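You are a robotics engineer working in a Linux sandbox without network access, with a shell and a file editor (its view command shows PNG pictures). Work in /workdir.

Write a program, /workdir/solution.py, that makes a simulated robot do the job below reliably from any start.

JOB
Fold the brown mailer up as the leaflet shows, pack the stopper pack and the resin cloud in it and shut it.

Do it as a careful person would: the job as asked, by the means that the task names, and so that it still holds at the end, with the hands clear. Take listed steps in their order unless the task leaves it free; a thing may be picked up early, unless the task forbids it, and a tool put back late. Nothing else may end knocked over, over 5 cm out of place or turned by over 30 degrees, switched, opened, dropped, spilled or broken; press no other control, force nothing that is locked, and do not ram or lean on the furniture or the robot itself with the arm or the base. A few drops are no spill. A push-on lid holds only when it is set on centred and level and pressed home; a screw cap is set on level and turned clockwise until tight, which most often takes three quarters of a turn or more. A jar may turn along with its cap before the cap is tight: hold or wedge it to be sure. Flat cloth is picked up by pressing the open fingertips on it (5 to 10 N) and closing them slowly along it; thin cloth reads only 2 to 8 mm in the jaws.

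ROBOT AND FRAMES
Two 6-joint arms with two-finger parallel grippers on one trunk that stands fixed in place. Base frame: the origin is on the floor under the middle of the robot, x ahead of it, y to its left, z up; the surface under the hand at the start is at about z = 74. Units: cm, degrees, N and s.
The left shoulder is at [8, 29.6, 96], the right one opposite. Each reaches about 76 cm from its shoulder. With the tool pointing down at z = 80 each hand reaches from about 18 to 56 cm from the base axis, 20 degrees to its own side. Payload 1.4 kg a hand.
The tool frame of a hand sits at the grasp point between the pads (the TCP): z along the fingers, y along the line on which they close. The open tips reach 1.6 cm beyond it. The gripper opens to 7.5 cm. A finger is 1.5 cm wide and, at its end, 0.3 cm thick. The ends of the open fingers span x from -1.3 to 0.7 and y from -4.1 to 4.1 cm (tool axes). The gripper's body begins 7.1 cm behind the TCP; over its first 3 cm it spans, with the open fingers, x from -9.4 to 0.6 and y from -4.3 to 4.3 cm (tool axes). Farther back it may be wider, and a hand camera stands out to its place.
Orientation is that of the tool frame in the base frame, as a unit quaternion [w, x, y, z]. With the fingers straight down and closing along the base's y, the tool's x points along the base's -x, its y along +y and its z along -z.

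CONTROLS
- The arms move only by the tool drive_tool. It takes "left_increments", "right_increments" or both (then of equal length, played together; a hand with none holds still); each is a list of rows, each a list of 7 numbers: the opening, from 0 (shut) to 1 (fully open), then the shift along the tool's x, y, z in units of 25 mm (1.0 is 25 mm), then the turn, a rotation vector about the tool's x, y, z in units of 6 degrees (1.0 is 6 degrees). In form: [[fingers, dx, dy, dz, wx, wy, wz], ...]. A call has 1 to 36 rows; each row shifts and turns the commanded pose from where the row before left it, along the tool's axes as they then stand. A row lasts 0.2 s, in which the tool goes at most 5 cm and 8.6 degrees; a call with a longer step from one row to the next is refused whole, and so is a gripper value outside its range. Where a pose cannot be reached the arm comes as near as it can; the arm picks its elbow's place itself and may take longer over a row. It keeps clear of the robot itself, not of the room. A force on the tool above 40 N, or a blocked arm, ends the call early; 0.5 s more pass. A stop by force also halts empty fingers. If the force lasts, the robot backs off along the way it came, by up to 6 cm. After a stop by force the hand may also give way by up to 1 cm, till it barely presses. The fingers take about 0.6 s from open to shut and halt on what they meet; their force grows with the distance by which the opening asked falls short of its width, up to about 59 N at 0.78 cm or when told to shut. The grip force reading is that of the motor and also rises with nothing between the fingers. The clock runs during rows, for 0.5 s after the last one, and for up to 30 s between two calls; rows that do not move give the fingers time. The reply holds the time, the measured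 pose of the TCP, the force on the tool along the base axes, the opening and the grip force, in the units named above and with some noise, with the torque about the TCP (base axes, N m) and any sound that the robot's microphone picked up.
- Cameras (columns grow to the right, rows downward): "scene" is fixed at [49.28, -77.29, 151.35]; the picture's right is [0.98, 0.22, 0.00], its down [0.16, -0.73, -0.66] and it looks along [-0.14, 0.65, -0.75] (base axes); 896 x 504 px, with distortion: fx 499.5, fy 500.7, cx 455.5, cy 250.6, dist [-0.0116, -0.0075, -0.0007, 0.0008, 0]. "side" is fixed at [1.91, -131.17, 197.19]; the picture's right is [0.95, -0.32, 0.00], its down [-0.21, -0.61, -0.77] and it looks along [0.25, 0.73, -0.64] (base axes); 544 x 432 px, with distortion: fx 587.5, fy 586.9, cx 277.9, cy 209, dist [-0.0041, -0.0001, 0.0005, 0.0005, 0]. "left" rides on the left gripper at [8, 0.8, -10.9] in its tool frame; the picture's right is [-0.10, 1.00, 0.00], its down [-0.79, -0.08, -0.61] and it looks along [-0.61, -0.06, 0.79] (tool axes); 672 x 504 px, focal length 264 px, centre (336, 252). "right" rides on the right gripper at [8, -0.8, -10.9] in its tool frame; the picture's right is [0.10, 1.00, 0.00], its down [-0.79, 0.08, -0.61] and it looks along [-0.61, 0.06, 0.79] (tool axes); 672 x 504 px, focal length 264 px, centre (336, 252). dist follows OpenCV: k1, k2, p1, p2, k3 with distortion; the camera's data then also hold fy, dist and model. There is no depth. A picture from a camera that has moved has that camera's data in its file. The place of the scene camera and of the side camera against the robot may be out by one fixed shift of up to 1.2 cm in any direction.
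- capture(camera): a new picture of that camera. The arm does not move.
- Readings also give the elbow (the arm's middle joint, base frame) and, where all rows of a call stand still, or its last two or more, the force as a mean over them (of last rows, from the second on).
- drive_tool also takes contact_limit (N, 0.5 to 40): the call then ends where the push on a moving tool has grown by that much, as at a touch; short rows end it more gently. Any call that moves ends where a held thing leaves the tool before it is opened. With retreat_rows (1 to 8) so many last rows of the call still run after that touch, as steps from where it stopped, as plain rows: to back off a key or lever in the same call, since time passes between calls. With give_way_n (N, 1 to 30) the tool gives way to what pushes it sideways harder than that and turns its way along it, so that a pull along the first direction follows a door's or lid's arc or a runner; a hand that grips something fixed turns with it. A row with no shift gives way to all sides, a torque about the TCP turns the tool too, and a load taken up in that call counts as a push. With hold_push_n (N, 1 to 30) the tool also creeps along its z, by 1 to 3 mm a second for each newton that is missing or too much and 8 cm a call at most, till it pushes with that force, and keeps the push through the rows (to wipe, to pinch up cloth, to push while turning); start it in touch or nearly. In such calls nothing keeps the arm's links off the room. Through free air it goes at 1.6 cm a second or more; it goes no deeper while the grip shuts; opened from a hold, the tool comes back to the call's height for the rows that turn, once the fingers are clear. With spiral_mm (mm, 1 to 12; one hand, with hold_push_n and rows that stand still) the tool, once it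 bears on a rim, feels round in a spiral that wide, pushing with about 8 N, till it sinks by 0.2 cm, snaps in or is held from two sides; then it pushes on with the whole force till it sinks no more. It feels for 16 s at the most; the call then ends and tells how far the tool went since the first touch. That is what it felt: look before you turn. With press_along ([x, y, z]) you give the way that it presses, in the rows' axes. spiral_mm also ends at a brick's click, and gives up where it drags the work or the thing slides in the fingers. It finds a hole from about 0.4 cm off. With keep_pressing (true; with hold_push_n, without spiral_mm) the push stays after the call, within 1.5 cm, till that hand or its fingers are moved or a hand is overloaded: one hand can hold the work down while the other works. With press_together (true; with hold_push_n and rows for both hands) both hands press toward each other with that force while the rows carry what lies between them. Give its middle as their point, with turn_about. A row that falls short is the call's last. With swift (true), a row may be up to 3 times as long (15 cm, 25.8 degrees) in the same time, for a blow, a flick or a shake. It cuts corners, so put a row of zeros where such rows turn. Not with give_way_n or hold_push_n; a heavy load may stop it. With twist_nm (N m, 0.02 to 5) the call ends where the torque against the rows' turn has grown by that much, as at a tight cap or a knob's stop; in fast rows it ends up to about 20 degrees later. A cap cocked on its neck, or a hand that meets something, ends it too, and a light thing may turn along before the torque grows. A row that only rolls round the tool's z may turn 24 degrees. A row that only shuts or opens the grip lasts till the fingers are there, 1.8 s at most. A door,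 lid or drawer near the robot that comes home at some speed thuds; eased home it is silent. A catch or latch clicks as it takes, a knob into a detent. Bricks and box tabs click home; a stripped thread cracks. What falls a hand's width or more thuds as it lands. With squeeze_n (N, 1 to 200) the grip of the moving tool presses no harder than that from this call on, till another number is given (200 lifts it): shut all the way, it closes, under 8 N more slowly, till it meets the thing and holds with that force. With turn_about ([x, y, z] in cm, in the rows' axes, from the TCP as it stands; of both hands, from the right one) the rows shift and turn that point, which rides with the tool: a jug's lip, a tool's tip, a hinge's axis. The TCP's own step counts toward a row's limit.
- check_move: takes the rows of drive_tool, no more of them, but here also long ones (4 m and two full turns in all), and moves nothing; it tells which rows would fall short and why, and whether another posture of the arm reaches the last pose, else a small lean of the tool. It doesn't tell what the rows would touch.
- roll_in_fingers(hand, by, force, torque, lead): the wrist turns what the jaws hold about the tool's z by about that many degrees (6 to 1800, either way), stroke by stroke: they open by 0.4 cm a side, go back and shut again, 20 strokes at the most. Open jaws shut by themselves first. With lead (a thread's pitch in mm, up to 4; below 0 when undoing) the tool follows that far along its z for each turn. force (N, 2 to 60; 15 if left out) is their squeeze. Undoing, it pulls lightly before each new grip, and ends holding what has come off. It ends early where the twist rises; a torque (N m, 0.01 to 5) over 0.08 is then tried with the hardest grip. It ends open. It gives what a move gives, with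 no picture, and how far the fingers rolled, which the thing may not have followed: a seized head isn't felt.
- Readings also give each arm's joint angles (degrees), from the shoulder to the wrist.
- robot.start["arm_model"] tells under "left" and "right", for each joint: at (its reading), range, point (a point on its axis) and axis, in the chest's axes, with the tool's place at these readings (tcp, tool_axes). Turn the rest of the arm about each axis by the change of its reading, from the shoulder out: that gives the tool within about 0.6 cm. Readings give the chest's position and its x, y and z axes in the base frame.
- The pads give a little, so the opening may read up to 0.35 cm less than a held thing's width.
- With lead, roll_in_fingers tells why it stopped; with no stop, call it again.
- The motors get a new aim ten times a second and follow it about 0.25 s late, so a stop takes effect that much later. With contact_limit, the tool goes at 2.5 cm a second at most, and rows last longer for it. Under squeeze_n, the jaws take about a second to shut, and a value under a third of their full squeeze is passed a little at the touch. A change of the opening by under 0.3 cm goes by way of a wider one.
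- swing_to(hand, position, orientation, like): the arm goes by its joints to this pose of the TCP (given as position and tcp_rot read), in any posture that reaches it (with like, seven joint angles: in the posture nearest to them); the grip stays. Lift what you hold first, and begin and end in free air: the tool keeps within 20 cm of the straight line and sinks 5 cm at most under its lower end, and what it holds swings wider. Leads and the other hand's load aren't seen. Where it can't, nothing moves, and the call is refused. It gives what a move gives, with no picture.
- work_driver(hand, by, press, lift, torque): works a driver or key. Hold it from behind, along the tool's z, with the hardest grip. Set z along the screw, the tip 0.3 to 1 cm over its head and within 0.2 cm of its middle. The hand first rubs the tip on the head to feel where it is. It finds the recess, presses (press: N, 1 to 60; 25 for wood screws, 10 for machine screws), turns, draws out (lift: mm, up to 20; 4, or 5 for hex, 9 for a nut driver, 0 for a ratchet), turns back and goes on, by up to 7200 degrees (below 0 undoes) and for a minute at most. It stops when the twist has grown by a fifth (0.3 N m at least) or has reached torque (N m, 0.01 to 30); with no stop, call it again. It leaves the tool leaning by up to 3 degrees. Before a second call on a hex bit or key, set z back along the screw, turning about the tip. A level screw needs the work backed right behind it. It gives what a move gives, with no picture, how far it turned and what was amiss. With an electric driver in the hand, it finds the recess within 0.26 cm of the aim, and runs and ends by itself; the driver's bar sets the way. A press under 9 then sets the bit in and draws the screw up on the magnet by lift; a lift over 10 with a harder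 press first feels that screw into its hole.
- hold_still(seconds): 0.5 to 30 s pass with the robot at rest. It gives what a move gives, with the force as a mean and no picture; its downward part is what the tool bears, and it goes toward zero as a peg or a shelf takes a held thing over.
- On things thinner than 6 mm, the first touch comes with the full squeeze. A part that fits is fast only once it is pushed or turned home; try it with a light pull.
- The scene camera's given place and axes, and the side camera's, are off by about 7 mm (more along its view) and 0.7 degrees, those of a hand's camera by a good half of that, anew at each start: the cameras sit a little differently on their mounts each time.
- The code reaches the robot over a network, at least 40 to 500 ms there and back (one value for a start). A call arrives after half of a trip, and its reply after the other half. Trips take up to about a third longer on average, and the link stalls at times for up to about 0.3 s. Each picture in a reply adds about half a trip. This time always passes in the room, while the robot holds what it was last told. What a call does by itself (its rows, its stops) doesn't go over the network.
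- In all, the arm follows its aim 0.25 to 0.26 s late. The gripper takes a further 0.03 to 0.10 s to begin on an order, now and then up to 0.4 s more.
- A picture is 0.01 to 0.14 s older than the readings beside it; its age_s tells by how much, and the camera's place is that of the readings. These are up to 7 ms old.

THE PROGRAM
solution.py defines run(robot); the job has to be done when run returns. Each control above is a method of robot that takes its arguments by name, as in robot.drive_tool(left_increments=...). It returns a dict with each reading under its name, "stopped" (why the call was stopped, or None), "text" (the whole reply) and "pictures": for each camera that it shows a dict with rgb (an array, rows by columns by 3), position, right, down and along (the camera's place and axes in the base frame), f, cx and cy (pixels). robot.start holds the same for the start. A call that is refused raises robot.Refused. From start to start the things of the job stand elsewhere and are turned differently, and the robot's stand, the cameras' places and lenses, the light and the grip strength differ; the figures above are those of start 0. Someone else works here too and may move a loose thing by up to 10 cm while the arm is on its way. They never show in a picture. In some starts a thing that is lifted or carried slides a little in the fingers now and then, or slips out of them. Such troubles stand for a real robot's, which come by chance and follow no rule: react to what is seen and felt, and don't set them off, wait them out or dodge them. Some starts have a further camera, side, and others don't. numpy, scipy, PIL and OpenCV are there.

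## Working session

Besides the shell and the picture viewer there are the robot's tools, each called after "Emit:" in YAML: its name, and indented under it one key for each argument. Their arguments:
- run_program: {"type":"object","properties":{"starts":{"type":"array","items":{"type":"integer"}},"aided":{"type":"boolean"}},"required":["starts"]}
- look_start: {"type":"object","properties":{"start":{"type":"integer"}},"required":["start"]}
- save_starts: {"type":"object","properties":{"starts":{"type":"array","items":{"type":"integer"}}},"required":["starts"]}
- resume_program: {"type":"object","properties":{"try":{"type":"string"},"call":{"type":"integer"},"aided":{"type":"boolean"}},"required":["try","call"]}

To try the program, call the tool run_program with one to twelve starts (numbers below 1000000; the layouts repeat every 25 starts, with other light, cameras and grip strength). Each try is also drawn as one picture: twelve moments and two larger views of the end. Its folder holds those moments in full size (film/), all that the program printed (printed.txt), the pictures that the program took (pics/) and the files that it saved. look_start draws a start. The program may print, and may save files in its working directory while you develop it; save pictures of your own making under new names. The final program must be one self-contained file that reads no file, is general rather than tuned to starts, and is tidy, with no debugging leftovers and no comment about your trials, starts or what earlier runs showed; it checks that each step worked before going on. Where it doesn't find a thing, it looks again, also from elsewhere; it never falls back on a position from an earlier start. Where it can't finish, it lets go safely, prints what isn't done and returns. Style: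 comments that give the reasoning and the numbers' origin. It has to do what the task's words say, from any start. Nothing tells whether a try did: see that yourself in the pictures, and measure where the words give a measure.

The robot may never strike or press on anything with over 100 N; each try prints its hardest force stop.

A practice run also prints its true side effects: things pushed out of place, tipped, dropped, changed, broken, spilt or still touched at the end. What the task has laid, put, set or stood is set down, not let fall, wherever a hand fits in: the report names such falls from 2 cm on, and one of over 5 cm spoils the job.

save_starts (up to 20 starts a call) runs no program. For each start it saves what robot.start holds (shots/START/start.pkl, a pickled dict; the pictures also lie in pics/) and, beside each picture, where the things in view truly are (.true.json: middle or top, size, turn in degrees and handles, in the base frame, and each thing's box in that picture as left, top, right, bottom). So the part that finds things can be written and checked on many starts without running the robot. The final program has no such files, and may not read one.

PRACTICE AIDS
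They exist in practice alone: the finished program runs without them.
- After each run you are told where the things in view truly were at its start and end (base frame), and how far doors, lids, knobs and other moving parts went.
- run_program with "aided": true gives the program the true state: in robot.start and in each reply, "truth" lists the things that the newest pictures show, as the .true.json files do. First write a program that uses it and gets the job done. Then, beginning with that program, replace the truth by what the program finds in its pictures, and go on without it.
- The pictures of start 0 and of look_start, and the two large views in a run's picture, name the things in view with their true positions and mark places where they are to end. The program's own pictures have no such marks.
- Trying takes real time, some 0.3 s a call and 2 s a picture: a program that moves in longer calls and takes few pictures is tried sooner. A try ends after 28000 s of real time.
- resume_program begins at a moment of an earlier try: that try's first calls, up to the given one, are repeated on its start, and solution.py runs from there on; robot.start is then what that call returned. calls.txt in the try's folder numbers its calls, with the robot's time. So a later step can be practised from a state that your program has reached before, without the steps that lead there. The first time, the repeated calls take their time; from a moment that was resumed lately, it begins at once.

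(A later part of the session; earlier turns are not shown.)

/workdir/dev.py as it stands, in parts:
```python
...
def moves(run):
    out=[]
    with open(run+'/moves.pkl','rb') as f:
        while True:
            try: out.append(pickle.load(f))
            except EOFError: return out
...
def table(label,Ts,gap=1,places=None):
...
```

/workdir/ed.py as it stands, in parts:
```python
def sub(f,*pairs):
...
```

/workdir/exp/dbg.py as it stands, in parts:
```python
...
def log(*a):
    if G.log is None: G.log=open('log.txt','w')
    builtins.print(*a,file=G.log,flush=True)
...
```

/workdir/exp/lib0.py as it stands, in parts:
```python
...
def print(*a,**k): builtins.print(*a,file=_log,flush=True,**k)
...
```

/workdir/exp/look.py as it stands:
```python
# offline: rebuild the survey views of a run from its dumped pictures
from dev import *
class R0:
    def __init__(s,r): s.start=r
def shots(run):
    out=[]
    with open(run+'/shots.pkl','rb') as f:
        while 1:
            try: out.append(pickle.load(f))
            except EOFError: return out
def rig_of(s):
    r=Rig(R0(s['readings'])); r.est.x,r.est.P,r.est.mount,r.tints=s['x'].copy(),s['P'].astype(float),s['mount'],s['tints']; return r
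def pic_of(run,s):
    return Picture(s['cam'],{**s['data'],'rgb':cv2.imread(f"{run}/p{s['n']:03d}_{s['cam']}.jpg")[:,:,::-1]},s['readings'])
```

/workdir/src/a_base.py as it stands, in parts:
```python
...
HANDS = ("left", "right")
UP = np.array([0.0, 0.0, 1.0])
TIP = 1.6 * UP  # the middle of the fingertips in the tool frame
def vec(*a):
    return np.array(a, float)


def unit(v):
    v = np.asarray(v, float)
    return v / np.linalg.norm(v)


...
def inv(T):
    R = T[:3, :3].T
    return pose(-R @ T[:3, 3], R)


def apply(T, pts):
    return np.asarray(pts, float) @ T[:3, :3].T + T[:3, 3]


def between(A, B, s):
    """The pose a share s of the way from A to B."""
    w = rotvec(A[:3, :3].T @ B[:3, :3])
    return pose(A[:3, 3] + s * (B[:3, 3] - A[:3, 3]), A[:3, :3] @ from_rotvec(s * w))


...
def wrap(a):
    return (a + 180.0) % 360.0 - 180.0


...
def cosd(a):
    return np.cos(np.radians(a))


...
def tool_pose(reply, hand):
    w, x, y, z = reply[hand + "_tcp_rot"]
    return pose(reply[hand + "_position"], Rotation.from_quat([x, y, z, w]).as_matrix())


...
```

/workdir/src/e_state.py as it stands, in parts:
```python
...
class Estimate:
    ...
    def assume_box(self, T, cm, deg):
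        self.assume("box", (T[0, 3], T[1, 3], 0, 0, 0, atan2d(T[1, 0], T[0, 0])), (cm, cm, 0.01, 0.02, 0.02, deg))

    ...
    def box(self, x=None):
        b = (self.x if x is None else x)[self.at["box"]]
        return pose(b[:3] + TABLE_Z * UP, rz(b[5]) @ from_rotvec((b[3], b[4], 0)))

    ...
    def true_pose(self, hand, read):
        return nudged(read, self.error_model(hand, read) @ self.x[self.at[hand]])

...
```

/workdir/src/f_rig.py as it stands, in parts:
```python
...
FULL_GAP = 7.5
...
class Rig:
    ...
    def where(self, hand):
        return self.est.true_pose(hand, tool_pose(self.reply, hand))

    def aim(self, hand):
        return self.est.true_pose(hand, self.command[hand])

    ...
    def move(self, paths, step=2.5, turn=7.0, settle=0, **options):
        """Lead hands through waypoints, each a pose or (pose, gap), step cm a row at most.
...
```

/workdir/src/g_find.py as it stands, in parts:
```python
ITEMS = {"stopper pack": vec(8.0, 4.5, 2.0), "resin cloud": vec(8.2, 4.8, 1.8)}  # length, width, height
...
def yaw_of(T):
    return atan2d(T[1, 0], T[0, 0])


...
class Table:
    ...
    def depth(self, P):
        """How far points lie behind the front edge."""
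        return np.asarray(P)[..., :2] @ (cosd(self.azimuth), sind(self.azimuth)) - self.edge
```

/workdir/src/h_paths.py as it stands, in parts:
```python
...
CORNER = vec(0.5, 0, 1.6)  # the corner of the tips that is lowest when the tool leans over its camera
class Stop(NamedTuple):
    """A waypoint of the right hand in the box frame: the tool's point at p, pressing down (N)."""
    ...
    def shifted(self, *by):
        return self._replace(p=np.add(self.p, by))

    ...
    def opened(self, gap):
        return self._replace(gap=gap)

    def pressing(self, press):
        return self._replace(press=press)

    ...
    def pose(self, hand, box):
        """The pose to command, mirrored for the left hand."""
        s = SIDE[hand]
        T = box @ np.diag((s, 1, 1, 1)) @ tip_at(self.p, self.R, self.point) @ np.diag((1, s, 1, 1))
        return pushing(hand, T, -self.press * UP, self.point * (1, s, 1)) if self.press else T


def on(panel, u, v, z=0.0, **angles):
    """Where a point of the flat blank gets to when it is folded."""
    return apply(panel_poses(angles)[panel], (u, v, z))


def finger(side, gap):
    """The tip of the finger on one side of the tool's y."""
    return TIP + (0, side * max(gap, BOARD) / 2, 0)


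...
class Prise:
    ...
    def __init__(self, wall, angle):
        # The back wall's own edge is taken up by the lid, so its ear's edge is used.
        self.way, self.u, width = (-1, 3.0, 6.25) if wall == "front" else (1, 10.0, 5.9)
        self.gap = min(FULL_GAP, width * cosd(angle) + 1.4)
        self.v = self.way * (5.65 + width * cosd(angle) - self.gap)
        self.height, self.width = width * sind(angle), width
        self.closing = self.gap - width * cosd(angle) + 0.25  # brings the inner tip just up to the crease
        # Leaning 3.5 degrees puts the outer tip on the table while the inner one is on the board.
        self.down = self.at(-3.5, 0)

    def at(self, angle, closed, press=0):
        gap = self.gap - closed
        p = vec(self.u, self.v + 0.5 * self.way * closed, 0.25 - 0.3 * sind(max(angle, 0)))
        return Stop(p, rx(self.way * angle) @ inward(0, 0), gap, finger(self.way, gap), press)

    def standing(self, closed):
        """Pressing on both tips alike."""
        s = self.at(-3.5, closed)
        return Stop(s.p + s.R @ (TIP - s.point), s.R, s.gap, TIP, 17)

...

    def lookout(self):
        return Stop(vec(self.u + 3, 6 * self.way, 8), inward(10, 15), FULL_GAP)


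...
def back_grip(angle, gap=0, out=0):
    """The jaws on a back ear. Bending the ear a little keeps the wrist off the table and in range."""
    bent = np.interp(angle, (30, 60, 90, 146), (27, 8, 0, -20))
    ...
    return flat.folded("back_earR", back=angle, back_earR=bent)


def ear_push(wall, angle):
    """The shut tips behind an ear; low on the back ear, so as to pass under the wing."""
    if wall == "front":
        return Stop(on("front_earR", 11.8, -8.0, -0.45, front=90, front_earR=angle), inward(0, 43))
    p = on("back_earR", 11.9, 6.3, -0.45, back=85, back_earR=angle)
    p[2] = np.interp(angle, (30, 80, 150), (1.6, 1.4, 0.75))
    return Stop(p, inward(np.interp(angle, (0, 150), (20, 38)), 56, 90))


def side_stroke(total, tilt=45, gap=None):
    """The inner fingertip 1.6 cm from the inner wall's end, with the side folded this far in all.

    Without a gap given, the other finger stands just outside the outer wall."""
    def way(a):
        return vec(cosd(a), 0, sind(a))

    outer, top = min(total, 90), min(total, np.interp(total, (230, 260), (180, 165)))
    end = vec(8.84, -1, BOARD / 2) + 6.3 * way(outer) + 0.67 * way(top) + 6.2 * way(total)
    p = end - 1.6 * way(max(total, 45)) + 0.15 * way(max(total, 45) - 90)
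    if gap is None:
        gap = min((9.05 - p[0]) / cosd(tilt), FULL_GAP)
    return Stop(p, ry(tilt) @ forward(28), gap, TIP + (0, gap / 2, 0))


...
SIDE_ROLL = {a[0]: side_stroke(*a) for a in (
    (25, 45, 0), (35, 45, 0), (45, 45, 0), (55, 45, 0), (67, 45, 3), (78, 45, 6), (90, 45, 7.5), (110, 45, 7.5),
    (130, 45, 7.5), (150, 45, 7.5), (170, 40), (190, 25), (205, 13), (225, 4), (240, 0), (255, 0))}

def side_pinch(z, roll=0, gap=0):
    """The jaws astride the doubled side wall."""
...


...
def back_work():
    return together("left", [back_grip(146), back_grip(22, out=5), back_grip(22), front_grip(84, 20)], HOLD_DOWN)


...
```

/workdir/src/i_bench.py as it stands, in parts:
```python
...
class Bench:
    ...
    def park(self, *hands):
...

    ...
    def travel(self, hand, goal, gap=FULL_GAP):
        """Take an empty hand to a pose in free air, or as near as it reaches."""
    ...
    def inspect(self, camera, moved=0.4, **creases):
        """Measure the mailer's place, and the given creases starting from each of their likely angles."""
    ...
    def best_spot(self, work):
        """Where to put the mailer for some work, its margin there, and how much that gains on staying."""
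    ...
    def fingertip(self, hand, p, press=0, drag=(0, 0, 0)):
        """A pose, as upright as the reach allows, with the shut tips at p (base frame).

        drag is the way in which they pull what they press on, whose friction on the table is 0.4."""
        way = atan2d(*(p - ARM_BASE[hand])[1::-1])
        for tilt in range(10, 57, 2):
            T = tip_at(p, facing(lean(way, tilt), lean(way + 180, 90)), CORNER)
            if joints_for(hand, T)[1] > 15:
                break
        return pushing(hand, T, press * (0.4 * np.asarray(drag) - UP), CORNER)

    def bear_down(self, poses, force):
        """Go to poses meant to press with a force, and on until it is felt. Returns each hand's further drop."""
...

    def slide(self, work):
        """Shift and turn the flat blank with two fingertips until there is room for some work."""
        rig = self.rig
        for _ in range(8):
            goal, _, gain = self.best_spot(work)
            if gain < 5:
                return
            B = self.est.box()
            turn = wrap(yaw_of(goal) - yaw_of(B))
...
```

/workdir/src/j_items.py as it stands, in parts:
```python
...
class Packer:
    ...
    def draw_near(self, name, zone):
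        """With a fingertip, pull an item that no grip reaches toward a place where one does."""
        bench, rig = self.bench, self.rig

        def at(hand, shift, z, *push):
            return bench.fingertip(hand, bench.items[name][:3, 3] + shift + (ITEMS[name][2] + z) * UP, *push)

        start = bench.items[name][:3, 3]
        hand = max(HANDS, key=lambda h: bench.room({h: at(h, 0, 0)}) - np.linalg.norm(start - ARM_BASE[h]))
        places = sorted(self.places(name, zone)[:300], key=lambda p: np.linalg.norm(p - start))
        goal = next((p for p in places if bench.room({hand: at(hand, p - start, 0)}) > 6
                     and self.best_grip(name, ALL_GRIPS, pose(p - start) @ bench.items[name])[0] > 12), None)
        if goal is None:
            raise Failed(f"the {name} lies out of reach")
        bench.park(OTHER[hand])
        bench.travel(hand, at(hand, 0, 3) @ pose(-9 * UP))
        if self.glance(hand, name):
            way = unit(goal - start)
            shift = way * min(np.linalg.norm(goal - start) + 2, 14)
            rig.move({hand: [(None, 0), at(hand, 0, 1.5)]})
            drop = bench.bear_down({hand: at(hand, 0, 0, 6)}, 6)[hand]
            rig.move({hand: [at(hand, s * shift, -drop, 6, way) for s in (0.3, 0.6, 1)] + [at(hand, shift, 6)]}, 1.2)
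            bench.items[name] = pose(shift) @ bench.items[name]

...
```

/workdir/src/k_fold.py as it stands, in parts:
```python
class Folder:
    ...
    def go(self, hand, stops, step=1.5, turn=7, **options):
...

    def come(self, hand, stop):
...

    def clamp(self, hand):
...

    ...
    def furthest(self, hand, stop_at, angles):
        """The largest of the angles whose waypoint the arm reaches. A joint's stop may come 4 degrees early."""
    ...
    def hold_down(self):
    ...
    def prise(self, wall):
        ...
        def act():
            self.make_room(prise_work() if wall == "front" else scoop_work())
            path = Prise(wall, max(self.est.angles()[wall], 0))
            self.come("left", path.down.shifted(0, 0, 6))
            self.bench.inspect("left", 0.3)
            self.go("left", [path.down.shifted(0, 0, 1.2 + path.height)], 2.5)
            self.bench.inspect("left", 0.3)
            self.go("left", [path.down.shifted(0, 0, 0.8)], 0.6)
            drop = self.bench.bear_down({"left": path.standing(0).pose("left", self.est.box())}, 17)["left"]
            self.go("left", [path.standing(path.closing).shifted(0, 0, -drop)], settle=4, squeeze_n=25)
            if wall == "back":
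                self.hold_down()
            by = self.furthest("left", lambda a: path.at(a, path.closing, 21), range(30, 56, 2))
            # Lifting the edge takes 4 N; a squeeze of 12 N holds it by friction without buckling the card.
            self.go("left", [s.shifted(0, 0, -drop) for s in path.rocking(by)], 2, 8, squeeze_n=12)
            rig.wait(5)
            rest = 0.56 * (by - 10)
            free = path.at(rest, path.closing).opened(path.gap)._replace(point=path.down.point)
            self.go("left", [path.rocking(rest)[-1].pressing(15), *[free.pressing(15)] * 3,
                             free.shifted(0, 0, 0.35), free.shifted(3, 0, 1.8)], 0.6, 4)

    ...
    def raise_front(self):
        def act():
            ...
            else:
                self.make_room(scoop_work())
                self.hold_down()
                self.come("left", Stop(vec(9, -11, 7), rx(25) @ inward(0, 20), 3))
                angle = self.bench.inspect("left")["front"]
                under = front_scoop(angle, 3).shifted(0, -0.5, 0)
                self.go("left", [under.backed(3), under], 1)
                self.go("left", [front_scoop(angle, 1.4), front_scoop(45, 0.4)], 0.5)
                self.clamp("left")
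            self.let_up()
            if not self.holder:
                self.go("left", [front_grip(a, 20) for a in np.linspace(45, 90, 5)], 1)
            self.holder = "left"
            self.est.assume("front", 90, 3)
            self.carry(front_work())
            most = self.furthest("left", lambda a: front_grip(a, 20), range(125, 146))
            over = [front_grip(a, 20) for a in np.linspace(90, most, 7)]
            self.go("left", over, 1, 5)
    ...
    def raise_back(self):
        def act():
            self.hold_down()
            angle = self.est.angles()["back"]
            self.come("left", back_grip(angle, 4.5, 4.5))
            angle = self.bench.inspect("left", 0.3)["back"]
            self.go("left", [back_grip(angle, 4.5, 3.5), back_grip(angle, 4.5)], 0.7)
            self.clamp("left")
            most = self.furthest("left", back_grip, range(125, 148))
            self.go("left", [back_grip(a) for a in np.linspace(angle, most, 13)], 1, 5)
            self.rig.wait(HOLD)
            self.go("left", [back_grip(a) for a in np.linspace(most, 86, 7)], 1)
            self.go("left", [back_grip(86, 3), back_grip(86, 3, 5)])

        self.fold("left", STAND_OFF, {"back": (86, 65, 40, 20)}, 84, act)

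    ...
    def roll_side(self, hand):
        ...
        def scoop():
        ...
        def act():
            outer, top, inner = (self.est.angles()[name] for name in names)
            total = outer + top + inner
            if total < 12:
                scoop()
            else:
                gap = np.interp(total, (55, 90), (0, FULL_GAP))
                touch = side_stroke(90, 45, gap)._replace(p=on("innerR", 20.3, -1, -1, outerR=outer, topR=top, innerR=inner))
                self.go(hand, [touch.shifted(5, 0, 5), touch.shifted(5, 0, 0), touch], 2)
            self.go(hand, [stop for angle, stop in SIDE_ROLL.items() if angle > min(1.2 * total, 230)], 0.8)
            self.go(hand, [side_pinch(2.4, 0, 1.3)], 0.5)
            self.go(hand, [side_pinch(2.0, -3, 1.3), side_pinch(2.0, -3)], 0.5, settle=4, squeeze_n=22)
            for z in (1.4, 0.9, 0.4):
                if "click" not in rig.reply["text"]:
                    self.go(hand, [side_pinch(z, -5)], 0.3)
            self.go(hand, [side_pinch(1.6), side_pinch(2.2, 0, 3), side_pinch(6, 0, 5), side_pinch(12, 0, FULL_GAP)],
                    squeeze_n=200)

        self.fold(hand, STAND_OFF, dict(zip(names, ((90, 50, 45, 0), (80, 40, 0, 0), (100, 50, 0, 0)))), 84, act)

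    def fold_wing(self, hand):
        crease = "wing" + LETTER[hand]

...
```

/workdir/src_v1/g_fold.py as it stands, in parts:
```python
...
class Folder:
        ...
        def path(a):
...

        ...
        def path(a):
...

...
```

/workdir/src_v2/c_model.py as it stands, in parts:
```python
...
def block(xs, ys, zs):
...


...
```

```bash
cd /workdir && V=1 ./lg 61/11 front | cut -c1-170; sed -n 60,200p dev.py
```

```text
#### 061_start11
@front 159 t=351 == fold back 0
.160 l [14.6 8.8 5.3] off [-0. 0.1 0.1] F [-1 -6 1] g 4.5
161 44.7 2.6 -69 err 0.1 0.8 -1 m 214/223
.162 l [10.6 8. 2.7] off [-0. 0.3 0.3] F [1 1 2] g 4.5
.165 l [10.8 2.5 2.8] off [-0.1 0.3 0.4] F [7 -1 8] g 0.2
.167 l [10.9 5.4 3.8] off [0. 0.6 0.2] F [0 -3 3] g 0.2
.168 l [15.9 5.4 5.8] off [-0.1 0.3 0. ] F [-1 4 -3] g 3.0
.169 l [17. -3. 13.] off [-0.2 0.3 0.2] F [-1 4 0] g 7.5
171 45.2 2.1 -70 err 0.5 0.5 0 back:84~1(86?) m 230/235
== fold back 1
.172 l [15.4 5.5 5.6] off [-0.1 0.2 0.2] F [-1 -4 3] g 4.5
173 45.1 2.4 -71 err 0.2 0.5 -1 m 138/149
.174 l [10.9 5.5 3.8] off [-0.1 0. 0.2] F [2 -3 2] g 4.5
.176 l [10.8 2.5 2.8] off [-0.2 0. 0.3] F [5 0 7] g 0.2
.178 l [10.9 5.4 3.8] off [-0. 0.4 0.2] F [0 -4 1] g 0.2
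.179 l [15.9 5.4 5.8] off [0. 0.1 -0.1] F [0 5 -3] g 3.0
.180 l [17. -3. 13.] off [-0.2 0.2 0.1] F [0 6 0] g 7.5
182 45.5 2.2 -71 err 0.4 0.5 0 back:84~1(87?) m 223/231
@back 182 t=460
.183 l [10. -6. 8.1] off [0.1 -0. 0. ] F [3 -3 1] g 4.0
184 45.5 2.3 -70 err 0.3 0.6 1 m 173/195
.185 l [4.8 -5.6 4.3] off [0. -0. 0.1] F [3 -2 1] g 3.5
.187 l [4.8 -5.2 4.3] off [-0. 0.1 0.1] F [4 -4 2] g 0.2
spot [46 2 -70] -> [44 2 -95] 18 -34
.191 r [17. -3. 13.] off [0.3 -0.1 -0.2] F [1 -2 0] g 7.5
192 44.5 1.7 -94 err 0.3 0.7 -0 tilt 1 m 234/263
== fold backER 0
.193 r [11. 7.6 1.6] off [0.3 -0.2 -0.1] F [0 -4 4] g 0.0
.194 r [5.9 3. 0.8] off [0.4 -0.2 -0.2] F [3 -3 4] g 0.0
.196 r [14.1 0.5 4.3] off [0.3 0. -0.3] F [-1 2 -4] g 0.0
.197 r [17. -3. 13.] off [0.3 -0. -0.2] F [0 1 -3] g 7.5
199 44.2 2.1 -94 err 0.1 0.6 0 backER:82~2(76?) m 239/244
== fold frontER 0
.200 r [11.1 -7.2 3. ] off [0.2 -0.2 0. ] F [2 -3 1] g 0.0
.201 r [5.8 -3.2 3. ] off [0.4 0.2 -0.3] F [0 4 0] g 0.0
.203 r [13.8 -2.4 6.7] off [0.3 -0.1 -0.3] F [-1 0 -4] g 0.0
.204 r [17. -3. 13.] off [0.2 0.1 -0.1] F [0 4 -1] g 7.5
205 44.4 1.9 -94 err 0.4 0.7 0 frontER:94~3(89) m 262/278
@earsR 205 t=521 == fold outerR 0
.206 r [25.3 -1. 2.5] off [0.4 -0.2 -0.1] F [-1 -3 4] g 0.0
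.208 r [20.7 -1. 1.7] off [0.3 -0.1 -0.2] F [0 2 -4] g 0.0
.211 r [6.9 -1. 2.2] off [-0.2 0.4 0.3] F [1 0 5] g 2.2
.212 r [8.5 -1. 2.4] off [-0.3 0.5 0.1] F [-3 4 0] g 1.3
213 >> stopped in row 1 (right hand): the held thing left the tool; the commanded pose is now the measured one
.214 r [8.5 -1. 2. ] off [-0.3 0.3 0.4] F [4 -3 4] g 0.9
.215 r [8.5 -1. 1.4] off [-0.4 0.4 0.8] F [8 -6 18] g 0.9
.216 r [8.5 -1. 0.9] off [-0.4 0.4 1.2] F [7 -6 25] g 0.9
.217 r [8.5 -1. 0.4] off [-0.2 0.3 1.3] F [5 -6 29] g 0.9
.218 r [8.5 -1. 12. ] off [0.2 -0.1 -0.1] F [0 0 -2] g 7.5
.220 r [17. -3. 13.] off [0. -0.1 -0. ] F [-1 -4 -1] g 7.5
221 44.7 1.5 -95 err 0.4 1.0 -1 tilt 1 outerR:50~1(51) topR:32~18(34) innerR:71~17(69) m 183/191
== fold outerR 1
.222 r [9.5 -1. 8.7] off [-0.2 -0.1 0.3] F [1 -3 2] g 7.5
.223 r [6.9 -1. 2.2] off [-2.8 0.8 2.1] F [4 -6 25] g 5.7
.224 r [8.5 -1. 2.4] off [-3.2 0.9 1.9] F [-2 -9 19] g 5.7
.225 r [8.5 -1. 2. ] off [-3.2 0.8 2.1] F [2 -8 25] g 5.8
.226 r [8.5 -1. 1.4] off [-3.2 0.7 2.2] F [5 -12 33] g 5.8
227 >> stopped in row 2 (right hand): the force on the tool passed its limit at 41 N (the readings are from after the stop); the commanded pose is now the measured one
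failed: a move ended early: stopped in row 2 (right hand): the force on the tool passed its limit at 41 N (the readings are from after the stop); the commanded pose is no
.230 r [17. -3. 13.] off [0. -0.1 -0.1] F [1 1 -1] g 7.4
232 45.2 2.3 -94 err 0.3 0.7 0 outerR:50~1(52?) topR:9~14(3) innerR:66~13(72) m 175/180
== fold outerR 2
.233 r [11.7 -1. 9.9] off [-0.1 -0.2 0.1] F [1 -1 2] g 7.4
.234 r [6.9 -1. 2.2] off [-1.7 0.5 1.3] F [7 -5 17] g 6.1
.235 r [8.5 -1. 2.4] off [-2.1 0.7 0.9] F [-1 1 8] g 6.1
.236 r [8.5 -1. 2. ] off [-1.9 0.7 1.1] F [3 -4 11] g 6.2
.237 r [8.5 -1. 1.4] off [-1.9 0.9 1.4] F [3 -4 22] g 6.2
.238 r [8.5 -1. 0.9] off [-1.9 0.9 1.7] F [4 -10 26] g 6.2
.239 r [8.5 -1. 0.4] off [-1.8 0.9 1.8] F [3 -11 30] g 6.2
.240 r [8.5 -1. 12. ] off [-0. -0.1 0.1] F [-2 3 -1] g 7.5
.241 r [17. -3. 13.] off [0.1 -0. -0. ] F [0 3 -1] g 7.5
242 fit right 106 247 [0.1 0.5 0 -0.3 -0.1 1.7]
TRUE relocate [44.8, 1.4, 75.3] -94.0 5 back=87 backER?88 front=88 frontER=89 innerR=71 outerR=48
245 fit right 95 209 [1.6 -7.9 -0 -0.1 -0.2 -11 ]
FAILED sideR the mailer does not look as expected
TRUE [44.8, 1.4, 75.3] -94.0 5 back=87 backER?88 front=88 frontER=89 innerR=71 outerR=48
        d=(Q@E[:,:3].T+E[:,3]).max(1)-.15
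        if n[-1]=='0': continue
        if n[0]=='f': d=np.where(w,9,d)
        i=d.argmin(); best=min(best,(d[i],n+':'+own[i]),(apply(T,V)[:,2].min(),n+':table'))
    if B is not None:
        W=apply(B,P)
        for k,(a,b,r) in enumerate(arm_capsules(hand,B@T)[2:5]):
            t=np.clip((W-a)@(b-a)/((b-a)@(b-a)),0,1); d=np.linalg.norm(W-a-t[:,None]*(b-a),axis=1)-r; i=d.argmin(); best=min(best,(d[i],f'arm{k}:'+own[i]))
    return round(best[0],1),best[1]
class G: pt={}
def tell(*a): pass
class Stub:
    "records waypoints only"
    def __init__(s,B,ang,T0={}):
        s.est=Estimate(); s.est.assume_box(B,.1,.1); s.robot=s; s.T=dict(T0); s.room=s.close=99; s.gap={h:0 for h in HANDS}
        for n,a in ang.items(): s.est.assume(n,a,1)
        s.reply={'text':'click','stopped':None,'clock':0,**{h+k:0.25 for h in HANDS for k in ('_grip_force','_finger_gap')}}
    def move(s,paths,*a,**k):
        paths={h:p if isinstance(p,list) else [p] for h,p in paths.items()}
        for i in range(max(map(len,paths.values()))):
            for h,p in paths.items():
                T=p[i] if i<len(p) else None; T=T[0] if isinstance(T,tuple) else T
                if T is not None: s.T[h]=T; s.room=min(s.room,joints_for(h,T)[1])
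            s.close=min(s.close,self_clearance(s.T))
        return True
    def aim(s,h): return s.T[h]
    where=aim
    def __getattr__(s,n): return lambda *a,**k:s.reply
def dmap(f,yaws,xs,ys,ang={}):
    print('      '+' | '.join(f'yaw {a}'.ljust(4*len(ys)) for a in yaws)); print('  y   '+' | '.join(''.join(f'{y:4d}' for y in ys) for a in yaws))
    def one(x,y,a):
        r=Stub(pose((x,y,74),rz(a)),ang); f(Folder(r)); return f'{r.room:4.0f}' if r.close>1.5 or r.room<0 else f' c{r.close:<2.0f}'
    for x in xs: print(f'x {x}  '+' | '.join(''.join(one(x,y,a) for y in ys) for a in yaws))
def log(*a): print(*a)
def wmap(work,yaws,xs=(40,44,48,52),ys=(-6,0,6,12,18,24)):
    def one(x,y,a):
        P=[{h:s.pose(h,flat_pose(x,y,a)) for h,s in w.items()} for w in work]
        r=min(joints_for(h,T)[1] for p in P for h,T in p.items()); c=4*min(self_clearance(p) for p in P)
        return f'{max(r,-99):4.0f}' if r<c or c>18 else f'{"c%d"%c:>4}'
    for x in xs: print(f'{x} '+' | '.join(''.join(one(x,y,a) for y in ys) for a in yaws))
```

```bash
cd /workdir && sed -n 67,133p exp/old_fold.py; sed -n 309,385p exp/old_fold.py; ./mont v/a.jpg 2 600 runs/061_start11/f205_right.jpg runs/061_start11/f221_right.jpg
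```

```text
    def prise(self, hand, wall, u, width, squeeze=16, press=14, hold=None):
        """Lift the front or back wall off the table."""
        rig, way, a0 = self.rig, PANELS[wall][2][1], max(self.est.angles()[wall], 0)
        R = facing(-UP, (1, 0, 0))
        gap = min(FULL_GAP, width * cosd(a0) + 1.4)
        inner = 5.15 + width * cosd(a0) + 0.5 - gap

        def at(a, gap, z=0.25, press=0, both=False, out=0):
            point = TIP + (0, way * gap / 2, 0)
            G.pt[hand] = point * (1, SIDE[hand], 1)  # DEBUG
            T = tip_at((u + out, way * inner, z - 0.3 * sind(max(a, 0))), rx(way * a) @ R, point)
            return self.put(hand, T, (0, 0, -press), TIP if both else point)

        level = -3.5
        by = max(a for a in range(20, 56, 2) if self.room(hand, at(a, gap - 0.6, press=20)) > 3)
        rig.move({hand: (at(level, gap, 6), gap)}, 4, squeeze_n=200)
        rig.look(hand)
        rig.move({hand: at(level, gap, 1.2 + width * sind(a0))})
        rig.look(hand)
        rig.move({hand: [at(level, gap), at(level, gap, press=press, both=True)]}, 0.3)
        rig.move({hand: [(at(level, gap - 0.5, press=press, both=True), 5.0)]}, settle=5, squeeze_n=squeeze)
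        rig.picture(hand); tell((by, rig.reply[hand + "_grip_force"]))
        if hold:
            hold()
        rig.move({hand: [at(a, gap - 0.6, press=21) for a in np.linspace(0, by, 8)]}, 2, 8, squeeze_n=8)
        rig.picture(hand); tell(rig.reply[hand + "_grip_force"])
        rig.reply = rig.robot.hold_still(seconds=5)
        rig.picture(hand); tell(rig.reply[hand + "_grip_force"])
        a = 0.56 * (by - 10)
        rig.move({hand: [at(a, gap - 0.6, press=15), (at(a, gap - 0.2, press=15), gap - 0.2), None, None,
                         at(a, gap - 0.2, 0.6), at(a, gap - 0.2, 2, out=3)]}, 0.6, 4)
        self.est.assume(wall, a, 6); self.est.assume_box(self.est.box(), .4, 2)
        self.est.assume(wall + "_ear" + LETTER[hand], 5 * (way > 0), 5); self.est.assume("lid", -2, 2)
        rig.move({hand: self.put(hand, tip_at((u + 3, 6 * way, 8), facing(lean(170, 15), (1, 0, 0))))}, squeeze_n=200)
        rig.look(hand, tries=[{wall: b} for b in np.arange(2, a + 8, 7)]); tell()
        G.pt = {}  # DEBUG

    def press_floor(self, hand, u, v, R, force=22):
        T = tip_at((u, v, 0.2), R, CORNER)
        G.pt[hand] = CORNER  # DEBUG
        self.rig.move({hand: [(self.put(hand, pose(8 * UP) @ T), 0), self.put(hand, pose(1.2 * UP) @ T)]}, 4)
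        self.rig.move({hand: [self.put(hand, T), self.put(hand, T, -force * UP, CORNER)]}, 0.4)

    def back_wall(self, hand):
        rig, holder, ear = self.rig, OTHER[hand], "back_ear" + LETTER[hand]

        def at(a, out=0):
            bent = np.interp(a, (30, 60, 90, 138), (27, 8, 0, -11))
            T = tip_at((10.9 + out, 8.8 + 0.4 * out, 0.15), facing((-cosd(33), -sind(33), 0), (0, -1, 0)))
            return self.put(hand, turned("back_earR", {"back": a, "back_earR": bent}) @ T)

        a0 = self.est.angles()["back"]
        rig.move({hand: [(at(a0, 5), 4.5), at(a0, 4)]})
        rig.look(hand); tell()
        rig.move({hand: at(a0)}, 0.7)
        rig.picture(hand); tell()
        rig.move({hand: (None, 0)}, squeeze_n=200)
        rig.picture(hand); tell()
        for a in (95, 120, max(a for a in range(120, 142) if self.room(hand, at(a)) > 2)):
            rig.move({hand: [at(b) for b in np.linspace(a0, a, 5)]}, 1, 5); a0 = a
            rig.picture("scene"); tell()
        rig.robot.hold_still(seconds=18)
        rig.move({hand: [at(b) for b in np.linspace(135, 80, 6)]}, 1)
        rig.move({hand: [(None, 3), at(80, 5)]}, 1.5)
        self.est.assume("back", 80, 5)
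        rig.picture("scene"); tell()

    def side_grip(self, z=3.2, v=-1.5, tilt=28, roll=0):
        return tip_at((8.5, v, z), ry(roll) @ facing(lean(90, tilt), (0, -1, 0)))

    def take_side(self, hand, **k):
        self.rig.move({hand: (self.put(hand, self.side_grip(9, **k)), 3.5)}, 4)
        self.rig.move({hand: [self.put(hand, self.side_grip(**k)), (None, 0)]}, 1.5)

    def side_wall(self, hand):
        rig, holder = self.rig, OTHER[hand]
        upright = facing(lean(90, 28), (0, -1, 0))
        foot = vec(8.84, -1, 0.15)

        def way(a):
            return vec(cosd(a), 0, sind(a))

        def at(total, tilt=45, gap=None, shift=(0, 0, 0)):
            """The inner fingertip lies on the inner wall, 1.6 cm from its end."""
            outer, top = min(total, 90), min(total, np.interp(total, (230, 260), (180, 165)))
            end = foot + 6.3 * way(outer) + 0.67 * way(top) + 6.2 * way(total)
            p = end - 1.6 * way(max(total, 45)) + 0.15 * way(max(total, 45) - 90) + shift
            if gap is None:
                gap = min((9.05 - p[0]) / cosd(tilt), FULL_GAP)
            point = TIP + (0, -gap / 2 * np.sign(upright[0, 1]), 0)
            G.pt[hand] = point * (1, SIDE[hand], 1)  # DEBUG
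            return self.put(hand, tip_at(p, ry(tilt) @ upright, point)), gap

        grip = rig.aim(holder)
        pivot = self.est.box() @ pose((-8.84 * SIDE[hand], 0, 0))
        rig.move({hand: [at(8, 45, 0, (-2, -1, 7)), at(9, 45, 0, (4.5, 0, 1.5))]}, 3)
        rig.move({holder: pivot @ pose(R=ry(-7 * SIDE[hand])) @ inv(pivot) @ grip}, 1, 3)
        rig.move({hand: [at(9, 45, 0, (3, 0, 0)), at(9, 45, 0, (-0.3, 0, 0))]}, 0.7)
        rig.picture(hand); tell()
        rig.move({hand: at(16, 45, 0), holder: grip}, 0.5, 3)
        for path in ([at(a, 45, 0) for a in (25, 35, 45)], [at(55, 45, 0), at(67, 45, 3), at(78, 45, 6), at(90, 45, FULL_GAP)],
                     [at(a, 45, FULL_GAP) for a in (110, 130, 150)], [at(170, 40), at(190, 25)], [at(205, 13), at(225, 4)],
                     [at(240, 0), at(255, 0)]):
            rig.move({hand: path}, 0.8)
            rig.picture(hand); tell()
        G.pt = {}  # DEBUG

    def latch(self, hand, use_hook=False):
        rig, holder = self.rig, OTHER[hand]

        def hook(a, out=0):
            p = apply(turned("wingR", {"back": a}), (10.8 + out, 15.0, -0.45))
            return self.put(holder, tip_at(p, inward(15, 58, 90)))

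        def pinch(z, roll):
            return self.put(hand, self.side_grip(z, -1.0, roll=roll))

        rig.move({hand: [(pinch(2.4, 0), 1.3)]}, 0.5); tell()
        if use_hook: rig.move({holder: [(None, 3), self.put(holder, pose((7, 0, 4)) @ self.wall_grip(90, 43)), (hook(58, 5), 0), hook(58)]}, 2.5); tell()
        if use_hook: rig.move({holder: [hook(a) for a in (70, 80, 90)]}, 0.7); rig.picture("scene"); tell()
        rig.move({hand: [pinch(2.0, -3), (None, 0)]}, 0.5, settle=4, squeeze_n=22)
        rig.picture(hand); tell()
        for z in (1.4, 0.9, 0.4):
            rig.move({hand: pinch(z, -5)}, 0.3); tell()
            if "click" in rig.reply["text"]:
                break
        else:
            raise Failed("no click")
        if use_hook: rig.move({holder: [hook(75), hook(70, 5)]})
        rig.move({hand: [pinch(1.6, 0), (None, 3), pinch(9, 0)]}, 1.5, squeeze_n=200)
        rig.picture("scene"); rig.picture(hand); tell()
```

View /workdir/v/a.jpg

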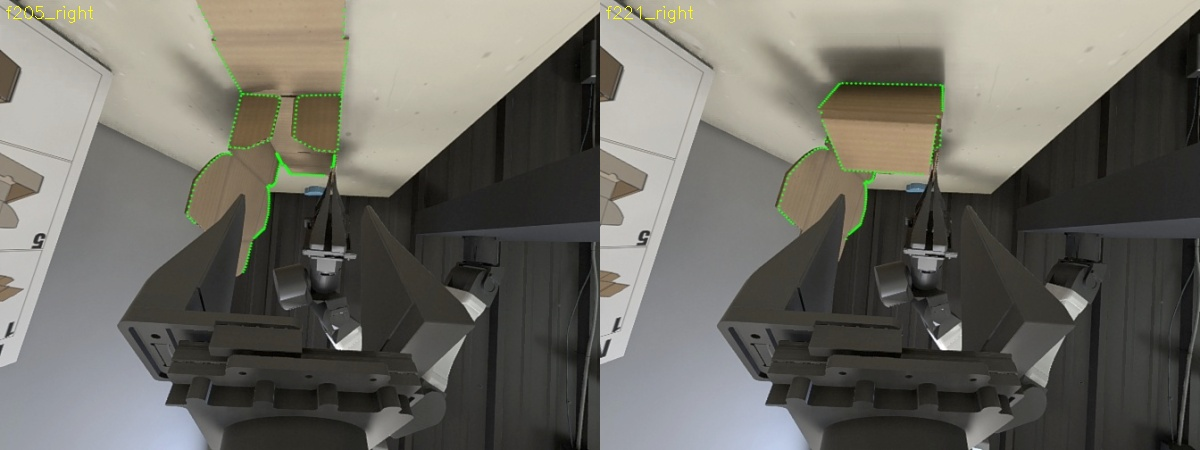

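```bash
cd /workdir && grep -l click runs/*/log.txt; for f in $(grep -l click runs/*/log.txt); do echo "## $f"; grep -B9 -A2 "click" $f | cut -c1-230 | sed 's/  */ /g' | head -26; done | head -90
```

```text
runs/041_start15/log.txt
runs/049_start15/log.txt
## runs/041_start15/log.txt
262 r [7.66 0.12 2.72] e [-0.44 0.12 0.52] F [ 1 -3 12] g 1.66
 TRUE [42.1, 2.4, 74.2] -80.0 0 back?86 back_earR=90 front=84 front_earR=90 innerR=97 outerR=90 topR=74 wingR=22
263 r [7.66 0.2 2.39] e [-0.44 0.2 0.79] F [ 2 -4 16] g 1.7
 TRUE [42.1, 2.4, 74.2] -80.0 0 back?86 back_earR=90 front=84 front_earR=90 innerR=97 outerR=90 topR=73 wingR=22
264 r [7.73 0.42 1.65] e [-0.37 0.42 0.65] F [ 0 -1 14] g 1.55
 TRUE [42.1, 2.4, 74.2] -80.0 0 back?86 back_earR=91 front=84 front_earR=91 innerR=104 outerR=90 topR=70 wingR=22
265 r [7.87 0.42 1.6 ] e [-0.23 0.42 0.6 ] F [ 1 -2 12] g 1.07
 TRUE [42.1, 2.5, 74.2] -81.0 0 back?86 back_earR=90 front=84 front_earR=90 innerR=106 outerR=90 topR=74 wingR=22
266 r [7.87 0.38 1.39] e [-0.23 0.38 1.09] F [ 5 -9 24] g 1.07
266 >> heard: click
 TRUE [42.1, 2.5, 74.2] -80.0 0 back?86 back_earR=90 front=84 front_earR=90 innerR=99 outerR=90 topR=81 wingR=22
267 r [ 7.08 -0.06 8.85] e [ 0.08 -0.06 -0.15] F [ 0 -1 -3] g 2.98
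## runs/049_start15/log.txt
 TRUE [43.6, 1.7, 74.2] -91.0 0 back=84 back_earL=89 back_earR=89 front=88 front_earL=89 front_earR=89 innerL=70 innerR=96 outerL=89 outerR=90 topL=93 topR=83 wingR?22
CHECKPOINT s2 call 317 clock 484.3
318 l [-7.89 -1.42 2.58] e [ 0.61 -0.42 0.18] F [3 3 2] g 1.53
 TRUE [43.5, 1.7, 74.2] -91.0 0 back=84 back_earL=89 back_earR=89 front=88 front_earL=90 front_earR=89 innerL=95 innerR=96 outerL=90 outerR=90 topL=75 topR=83 wingR?22
319 l [-7.85 -1.47 2.48] e [ 0.65 -0.47 0.48] F [-3 -6 9] g 1.47
 TRUE [43.5, 1.8, 74.2] -91.0 0 back=84 back_earL=90 back_earR=89 front=88 front_earL=90 front_earR=89 innerL=99 innerR=96 outerL=90 outerR=90 topL=73 topR=83 wingR?22
321 l [-8.23 -1.39 2.06] e [ 0.27 -0.39 0.66] F [ 0 -1 13] g 1.03
 TRUE [43.5, 1.7, 74.2] -90.0 0 back=84 back_earL=90 back_earR=89 front=88 front_earL=90 front_earR=89 innerL=101 innerR=96 outerL=90 outerR=90 topL=79 topR=83 wingR?22
322 l [-8.25 -1.46 1.96] e [ 0.25 -0.46 1.06] F [-1 -5 24] g 1.01
322 >> heard: click
 TRUE [43.5, 1.7, 74.2] -90.0 0 back=84 back_earL=90 back_earR=89 front=88 front_earL=90 front_earR=89 innerL=101 innerR=96 outerL=90 outerR=90 topL=80 topR=83 wingR?22
323 l [-8.84 -1.4 8.89] e [-0.34 -0.4 -0.11] F [-1 -2 -3] g 2.96
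```

```bash
cd /workdir && cat > exp/pr.py <<'E'
import sys,re; sys.path.insert(0,'.'); sys.path.insert(0,'exp')
from look import *
for run in sorted(glob.glob('runs/061_*')):
    S=shots(run); M={n:(c,r) for n,c,r in moves(run)}; L=open(run+'/log.txt').read().split('\n'); last=None
    for i,l in enumerate(L):
        m=re.match(r'\s+\. (\d+) l \[\s*(3|10)\.\s+(-8\.1|7\.9)',l)
        if not m: continue
        n=int(m[1]); way=-1 if m[2]=='3' else 1
        s=[s for s in S if s['n']<n][-1]; e=rig_of(s).est; B=e.box()
        ok=float(next(x for x in L[i+1:] if re.match(r'\s+\. \d+ l',x)).split()[-1])
        o=f"{run[14:]:3s}{n:4d} {'fb'[way>0]}"
        for k in (n-1,n):
            c,r=M[k]; T=inv(B)@e.true_pose('left',tool_pose(r,'left')); g=r['left_finger_gap']
            a,b=sorted(apply(T,[TIP+(0,g/2,0),TIP-(0,g/2,0)]),key=lambda p:p[1]*way)
            o+=f" | in {a[1]*way:.2f} out {b[1]*way:.2f} z {a[2]:.2f} lean {np.degrees((b[2]-a[2])/g):.1f} F {r['left_force'][2]:.0f} tq {way*(np.array(r['left_wrist_torque'])@B[:3,0]):.2f}"
        if last!=(way,ok>5.5) : print(o,'OK' if ok>5.5 else '--')
        last=(way,ok>5.5)
E
python3 exp/pr.py
```

```text
0   126 f | in 4.40 out 11.87 z -0.13 lean -2.4 F 21 tq 0.74 | in 5.36 out 11.43 z -0.24 lean -1.7 F 19 tq 0.26 OK
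0   147 b | in 4.78 out 12.10 z 0.03 lean -3.6 F 20 tq 0.52 | in 6.27 out 11.93 z -0.23 lean -1.7 F 17 tq 0.43 --
11   70 f | in 4.70 out 12.18 z 0.11 lean -2.9 F 19 tq 0.59 | in 5.74 out 11.75 z -0.04 lean -2.3 F 20 tq 0.18 OK
11   99 b | in 4.19 out 11.46 z -0.01 lean -3.9 F 20 tq 0.84 | in 5.37 out 11.13 z -0.14 lean -3.3 F 18 tq 0.28 --
11  127 b | in 5.53 out 11.18 z 0.07 lean -2.6 F 2 tq -0.04 | in 5.32 out 10.97 z -0.16 lean -2.7 F 20 tq 0.19 OK
13  148 f | in 4.41 out 11.88 z -0.19 lean -3.3 F 14 tq -0.40 | in 4.93 out 11.13 z -0.18 lean -3.8 F 14 tq -0.41 OK
13  170 b | in 4.13 out 11.43 z -0.14 lean -3.5 F 14 tq 0.43 | in 4.99 out 10.78 z -0.21 lean -3.4 F 14 tq -0.11 --
13  185 b | in 4.32 out 11.56 z -0.20 lean -3.1 F 16 tq 0.37 | in 5.11 out 10.90 z -0.22 lean -3.4 F 16 tq -0.08 OK
19   56 f | in 4.52 out 11.95 z 0.13 lean -3.6 F 17 tq 0.49 | in 5.35 out 11.46 z 0.03 lean -2.9 F 15 tq -0.01 --
19   80 f | in 4.53 out 11.97 z 0.13 lean -3.0 F 16 tq 0.55 | in 5.47 out 11.55 z -0.00 lean -2.6 F 13 tq 0.14 OK
19  186 b | in 3.81 out 11.08 z 0.09 lean -4.4 F 17 tq 0.51 | in 5.27 out 10.92 z -0.13 lean -3.1 F 16 tq 0.42 OK
19  277 b | in 4.47 out 11.72 z 0.11 lean -3.4 F 19 tq 0.52 | in 5.89 out 11.51 z -0.08 lean -2.2 F 16 tq 0.47 --
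2   127 f | in 4.80 out 12.26 z -0.28 lean -2.6 F 18 tq 0.63 | in 5.65 out 11.74 z -0.32 lean -2.5 F 19 tq 0.22 --
2   151 f | in 4.43 out 11.86 z -0.23 lean -4.2 F 15 tq -0.56 | in 5.33 out 11.47 z -0.23 lean -3.8 F 15 tq -0.50 OK
2   181 b | in 4.12 out 11.41 z -0.26 lean -2.9 F 15 tq 0.44 | in 5.14 out 10.87 z -0.33 lean -3.0 F 14 tq -0.01 OK
5   121 f | in 4.75 out 12.23 z 0.00 lean -2.1 F 15 tq 0.48 | in 5.63 out 11.60 z -0.06 lean -1.9 F 14 tq 0.22 OK
5   208 b | in 4.11 out 11.37 z -0.01 lean -4.3 F 16 tq 0.56 | in 5.31 out 11.01 z -0.16 lean -3.6 F 13 tq 0.06 --
5   300 b | in 4.01 out 11.22 z -0.06 lean -4.5 F 18 tq 0.62 | in 5.40 out 11.05 z -0.26 lean -3.2 F 17 tq 0.19 OK
9   112 f | in 4.76 out 12.22 z -0.03 lean -3.1 F 19 tq 0.54 | in 5.78 out 11.84 z -0.15 lean -2.5 F 16 tq 0.21 OK
9   191 b | in 3.63 out 10.90 z 0.10 lean -3.3 F 21 tq 0.96 | in 5.02 out 10.67 z -0.12 lean -1.8 F 16 tq 0.70 --
9   280 b | in 4.09 out 11.35 z -0.10 lean -3.8 F 17 tq 0.86 | in 5.10 out 10.93 z -0.18 lean -3.5 F 16 tq 0.10 OK
```

```bash
cd /workdir && cat ed.py mk && cat > /tmp/p.py <<'E'
from ed import sub
sub('h',
('        self.closing = self.gap','    def at(self, angle'),
'''        self.closing = self.gap - width * cosd(angle) + 0.1  # brings the inner tip just up to the crease
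        self.down = self.at(-3.5, 0)

''',
('    def standing(self','    def lookout'),
'''    def standing(self, share):
        """Pressing on both tips while they close. At a lean of about 2 degrees, which this sweeps
        through, the outer one is on the table and the inner one on the board."""
        s = self.at(-3.5 + 2.3 * share, share * self.closing)
        return Stop(s.p + s.R @ (TIP - s.point), s.R, s.gap, TIP, 17)

    def rocking(self, by):
        return [self.at(a, self.closing, 21).opened(self.width - 0.8) for a in np.linspace(0, by, 8)]

''',
'''def ear_push(wall''','''def back_scoop(angle, out):
    """The open jaws on their way to that grip, the lower fingertip just off the table."""
    s = back_grip(angle, 4.5, out)
    return s._replace(p=s.p * (1, 1, 0) + 0.65 * UP, point=finger(-np.sign(s.R[2, 1]), s.gap))


def ear_push(wall''',
('    """The inner fingertip 1.6 cm','    def way(a)'),
'''    """The inner fingertip near the inner wall's end, with the side folded this far in all.

    It slides toward that end as the wall comes down, which pulls the narrow top level.
    Without a gap given, the other finger stands just outside the outer wall."""
''',
'''    p = end - 1.6 * way(max(total, 45))''','''    spare = np.interp(total, (45, 90, 180, 255), (1.6, 2.6, 2.9, 1.4))
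    p = end - spare * way(max(total, 45))''',
'(130, 45, 7.5), (150, 45, 7.5), (170, 40)','(130, 45, 7.5), (150, 45), (170, 40)',
'back_grip(22, out=5), back_grip(22)','back_scoop(22, 5), back_grip(22)',
)
sub('k',
'''            self.go("left", [path.standing(path.closing).shifted(0, 0, -drop)], settle=4, squeeze_n=25)
            if wall == "back":
                self.hold_down()
''','''            closing = [path.standing(s).shifted(0, 0, -drop) for s in (0.25, 0.5, 0.75, 1)]
            self.go("left", [s for s in closing for _ in range(2)], settle=2, squeeze_n=25)
            if wall == "back":
                self.hold_down()
''',
'''            self.go("left", [s.shifted(0, 0, -drop) for s in path.rocking(by)], 2, 8, squeeze_n=12)
''','''            self.go("left", [closing[-1].opened(path.width - 0.8)], settle=2, squeeze_n=12)
            self.go("left", [s.shifted(0, 0, -drop) for s in path.rocking(by)], 2, 8)
''',
('            self.come("left", back_grip(angle, 4.5, 4.5))','            self.clamp("left")\n            most = self.furthest("left", back_grip'),
'''            self.come("left", back_grip(angle, 4.5, 4.5))
            angle = self.bench.inspect("left", 0.3)["back"]
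            if angle < 35:
                self.go("left", [back_scoop(angle, out) for out in (4.5, 0)] + [back_grip(max(angle, 20), 1)], 0.7)
            else:
                self.go("left", [back_grip(angle, 4.5, out) for out in (3.5, 0)], 0.7)
''',
'{"back": (86, 65, 40, 20)}, 84','{"back": (86, 65, 40, 20)}, 83',
('            if total < 12:','            self.go(hand, [side_pinch(1.6)'),
'''            if total < 12:
                scoop()
            elif top + inner < 45:
                gap = np.interp(total, (55, 90), (0, FULL_GAP))
                touch = side_stroke(90, 45, gap)._replace(p=on("innerR", 19.8, -1, -1, outerR=outer, topR=top, innerR=inner))
                self.go(hand, [touch.shifted(5, 0, 5), touch.shifted(5, 0, 0), touch], 2)
            else:
                # A side that has sprung back is gathered in: the outer finger stands it up again.
                wide = Stop(vec(9.2, -1, 3.3), SIDE_ROLL[90].R, FULL_GAP, finger(-1, FULL_GAP))
                self.go(hand, [wide.shifted(7.5, 0, 4), wide.shifted(6, 0, 0)], 2)
                self.go(hand, [wide], 0.8)
                total = 135
            self.go(hand, [stop for angle, stop in SIDE_ROLL.items() if angle > 1.2 * total], 0.8)
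            self.go(hand, [side_pinch(1.6, 0, 1.3).pressing(6)], 0.3)
            self.go(hand, [side_pinch(1.4, -3).pressing(10)], 0.5, settle=4, squeeze_n=22)
            for press in (18, 26, 33):
                if "click" not in rig.reply["text"]:
                    self.go(hand, [side_pinch(1.4, -5).pressing(press)], 0.3)
''',
)
sub('i',
'''drag is the way in which they pull what they press on, whose friction on the table is 0.4."""''',
'''drag is the way in which they pull what they press on; its friction and the joints' come to 0.8."""''',
'press * (0.4 * np.asarray(drag) - UP)','press * (0.8 * np.asarray(drag) - UP)',
('    def slide(self, work):',None),
'''    def drag(self, tracks, press):
        """Press fingertips on something and pull it along their tracks (lists of points)."""
        rig = self.rig
        rig.move({h: (self.fingertip(h, track[0] + UP), 0) for h, track in tracks.items()})
        drop = self.bear_down({h: self.fingertip(h, track[0], press) for h, track in tracks.items()}, press)
        rig.move({h: [self.fingertip(h, b - drop[h] * UP, press, (b - a) / max(np.linalg.norm(b - a), 0.2))
                      for a, b in zip(track, track[1:])] for h, track in tracks.items()}, 1.2, settle=2)
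        for _ in range(3):
            # The soft arms have to lead the tips by up to 3 cm before these follow.
            miss = {h: (track[-1] - apply(rig.where(h), CORNER)) * (1, 1, 0) for h, track in tracks.items()}
            if max(map(np.linalg.norm, miss.values())) > 0.6:
                rig.move({h: pose(np.clip(miss[h], -1, 1)) @ rig.aim(h) for h in tracks}, 0.6, settle=1)
        rig.move({h: [self.fingertip(h, apply(rig.where(h), CORNER) + z * UP) for z in (0, 2, 9)] for h in tracks}, 1.5)

    def handholds(self, stations):
        """Two points of the flat blank, well apart, where the fingertips have most room all along its way."""
        points = np.vstack([block((-16, -10, -5, 5, 10, 16), (0,), (0.2,)), block((-5, 5), (-8, 8, 15), (0.2,))])
        points = [p for p in points if min(self.table.depth(apply(B, p)) for B in stations) > 2]
        options = {h: [(p, [self.fingertip(h, apply(B, p)) for B in stations]) for p in points] for h in HANDS}

        def merit(pair):
            (p, lefts), (q, rights) = pair
            room = min(self.room({"left": L, "right": R}) for L, R in zip(lefts, rights))
            return min(room, 14) + min(np.linalg.norm(p - q), 17) - 2 * sum(T[2, 2] for T in lefts + rights)

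        best = max(((left, right) for left in options["left"] for right in options["right"]), key=merit)
        return {hand: p for hand, (p, _) in zip(HANDS, best)}

    def slide(self, work):
        """Shift and turn the flat blank with two fingertips until there is room for some work."""
        for stroke in range(8):
            goal, _, gain = self.best_spot(work)
            if gain < 5 + stroke / 2:
                return
            B = self.est.box()
            share = 1 / max(np.ceil(abs(wrap(yaw_of(goal) - yaw_of(B))) / 50), 1)
            stations = [between(B, goal, s) for s in np.linspace(0, share, 7)]
            holds = self.handholds(stations[::3])
            log("slide", *holds.values())  # DEBUG
            self.park("right")
            for hand in HANDS:
                self.travel(hand, self.fingertip(hand, apply(B, holds[hand]) + 9 * UP), 0)
            self.inspect("right")
            if np.linalg.norm(self.est.box()[:3, 3] - B[:3, 3]) < 1:
                self.drag({h: [apply(T, p) for T in stations] for h, p in holds.items()}, 10)
                self.est.assume_box(stations[-1], 1.2, 6)
                self.inspect("left")
''')
sub('j',
('        def at(hand, shift, z, *push)','        start = bench'),
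'''        def at(hand, shift, z):
            return bench.fingertip(hand, bench.items[name][:3, 3] + shift + (ITEMS[name][2] + z) * UP)

''',
('            way = unit(goal - start)','            bench.items[name] = pose(shift)'),
'''            shift = unit(goal - start) * min(np.linalg.norm(goal - start) + 2, 14)
            top = bench.items[name][:3, 3] + ITEMS[name][2] * UP
            bench.drag({hand: [top + s * shift for s in np.linspace(0, 1, 4)]}, 6)
''',
'''toward a place where one does."""
        bench, rig = self.bench, self.rig''','''toward a place where one does."""
        bench = self.bench''')
E
python3 /tmp/p.py 2>&1 || PYTHONPATH=. python3 /tmp/p.py
```

```text
def sub(f,*pairs):
    f='/workdir/'+(f if '/' in f else 'src/'+[n for n in __import__('os').listdir('/workdir/src') if n.startswith(f+'_')][0]); s=open(f).read()
    for a,b in zip(pairs[::2],pairs[1::2]):
        if isinstance(a,tuple):
            assert s.count(a[0])==1,(f,a[0],s.count(a[0])); i=s.index(a[0]); j=s.index(a[1],i+1) if a[1] else len(s); s=s[:i]+b+s[j:]
        else:
            assert s.count(a)==1,(f,a,s.count(a)); s=s.replace(a,b)
    open(f,'w').write(s)
#!/bin/bash
# mk exp.py [checkpoint.pkl]
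cd /workdir; cat src/*.py exp/dbg.py > solution.py
if [ -n "$2" ]; then python3 -c "print('BLOB='+repr(open('$2','rb').read())+';AFTER='+repr('$2'.split('ck_')[1][:-4]))" >> solution.py; else echo BLOB=None >> solution.py; fi
cat $1 >> solution.py; python3 -m py_compile solution.py
```

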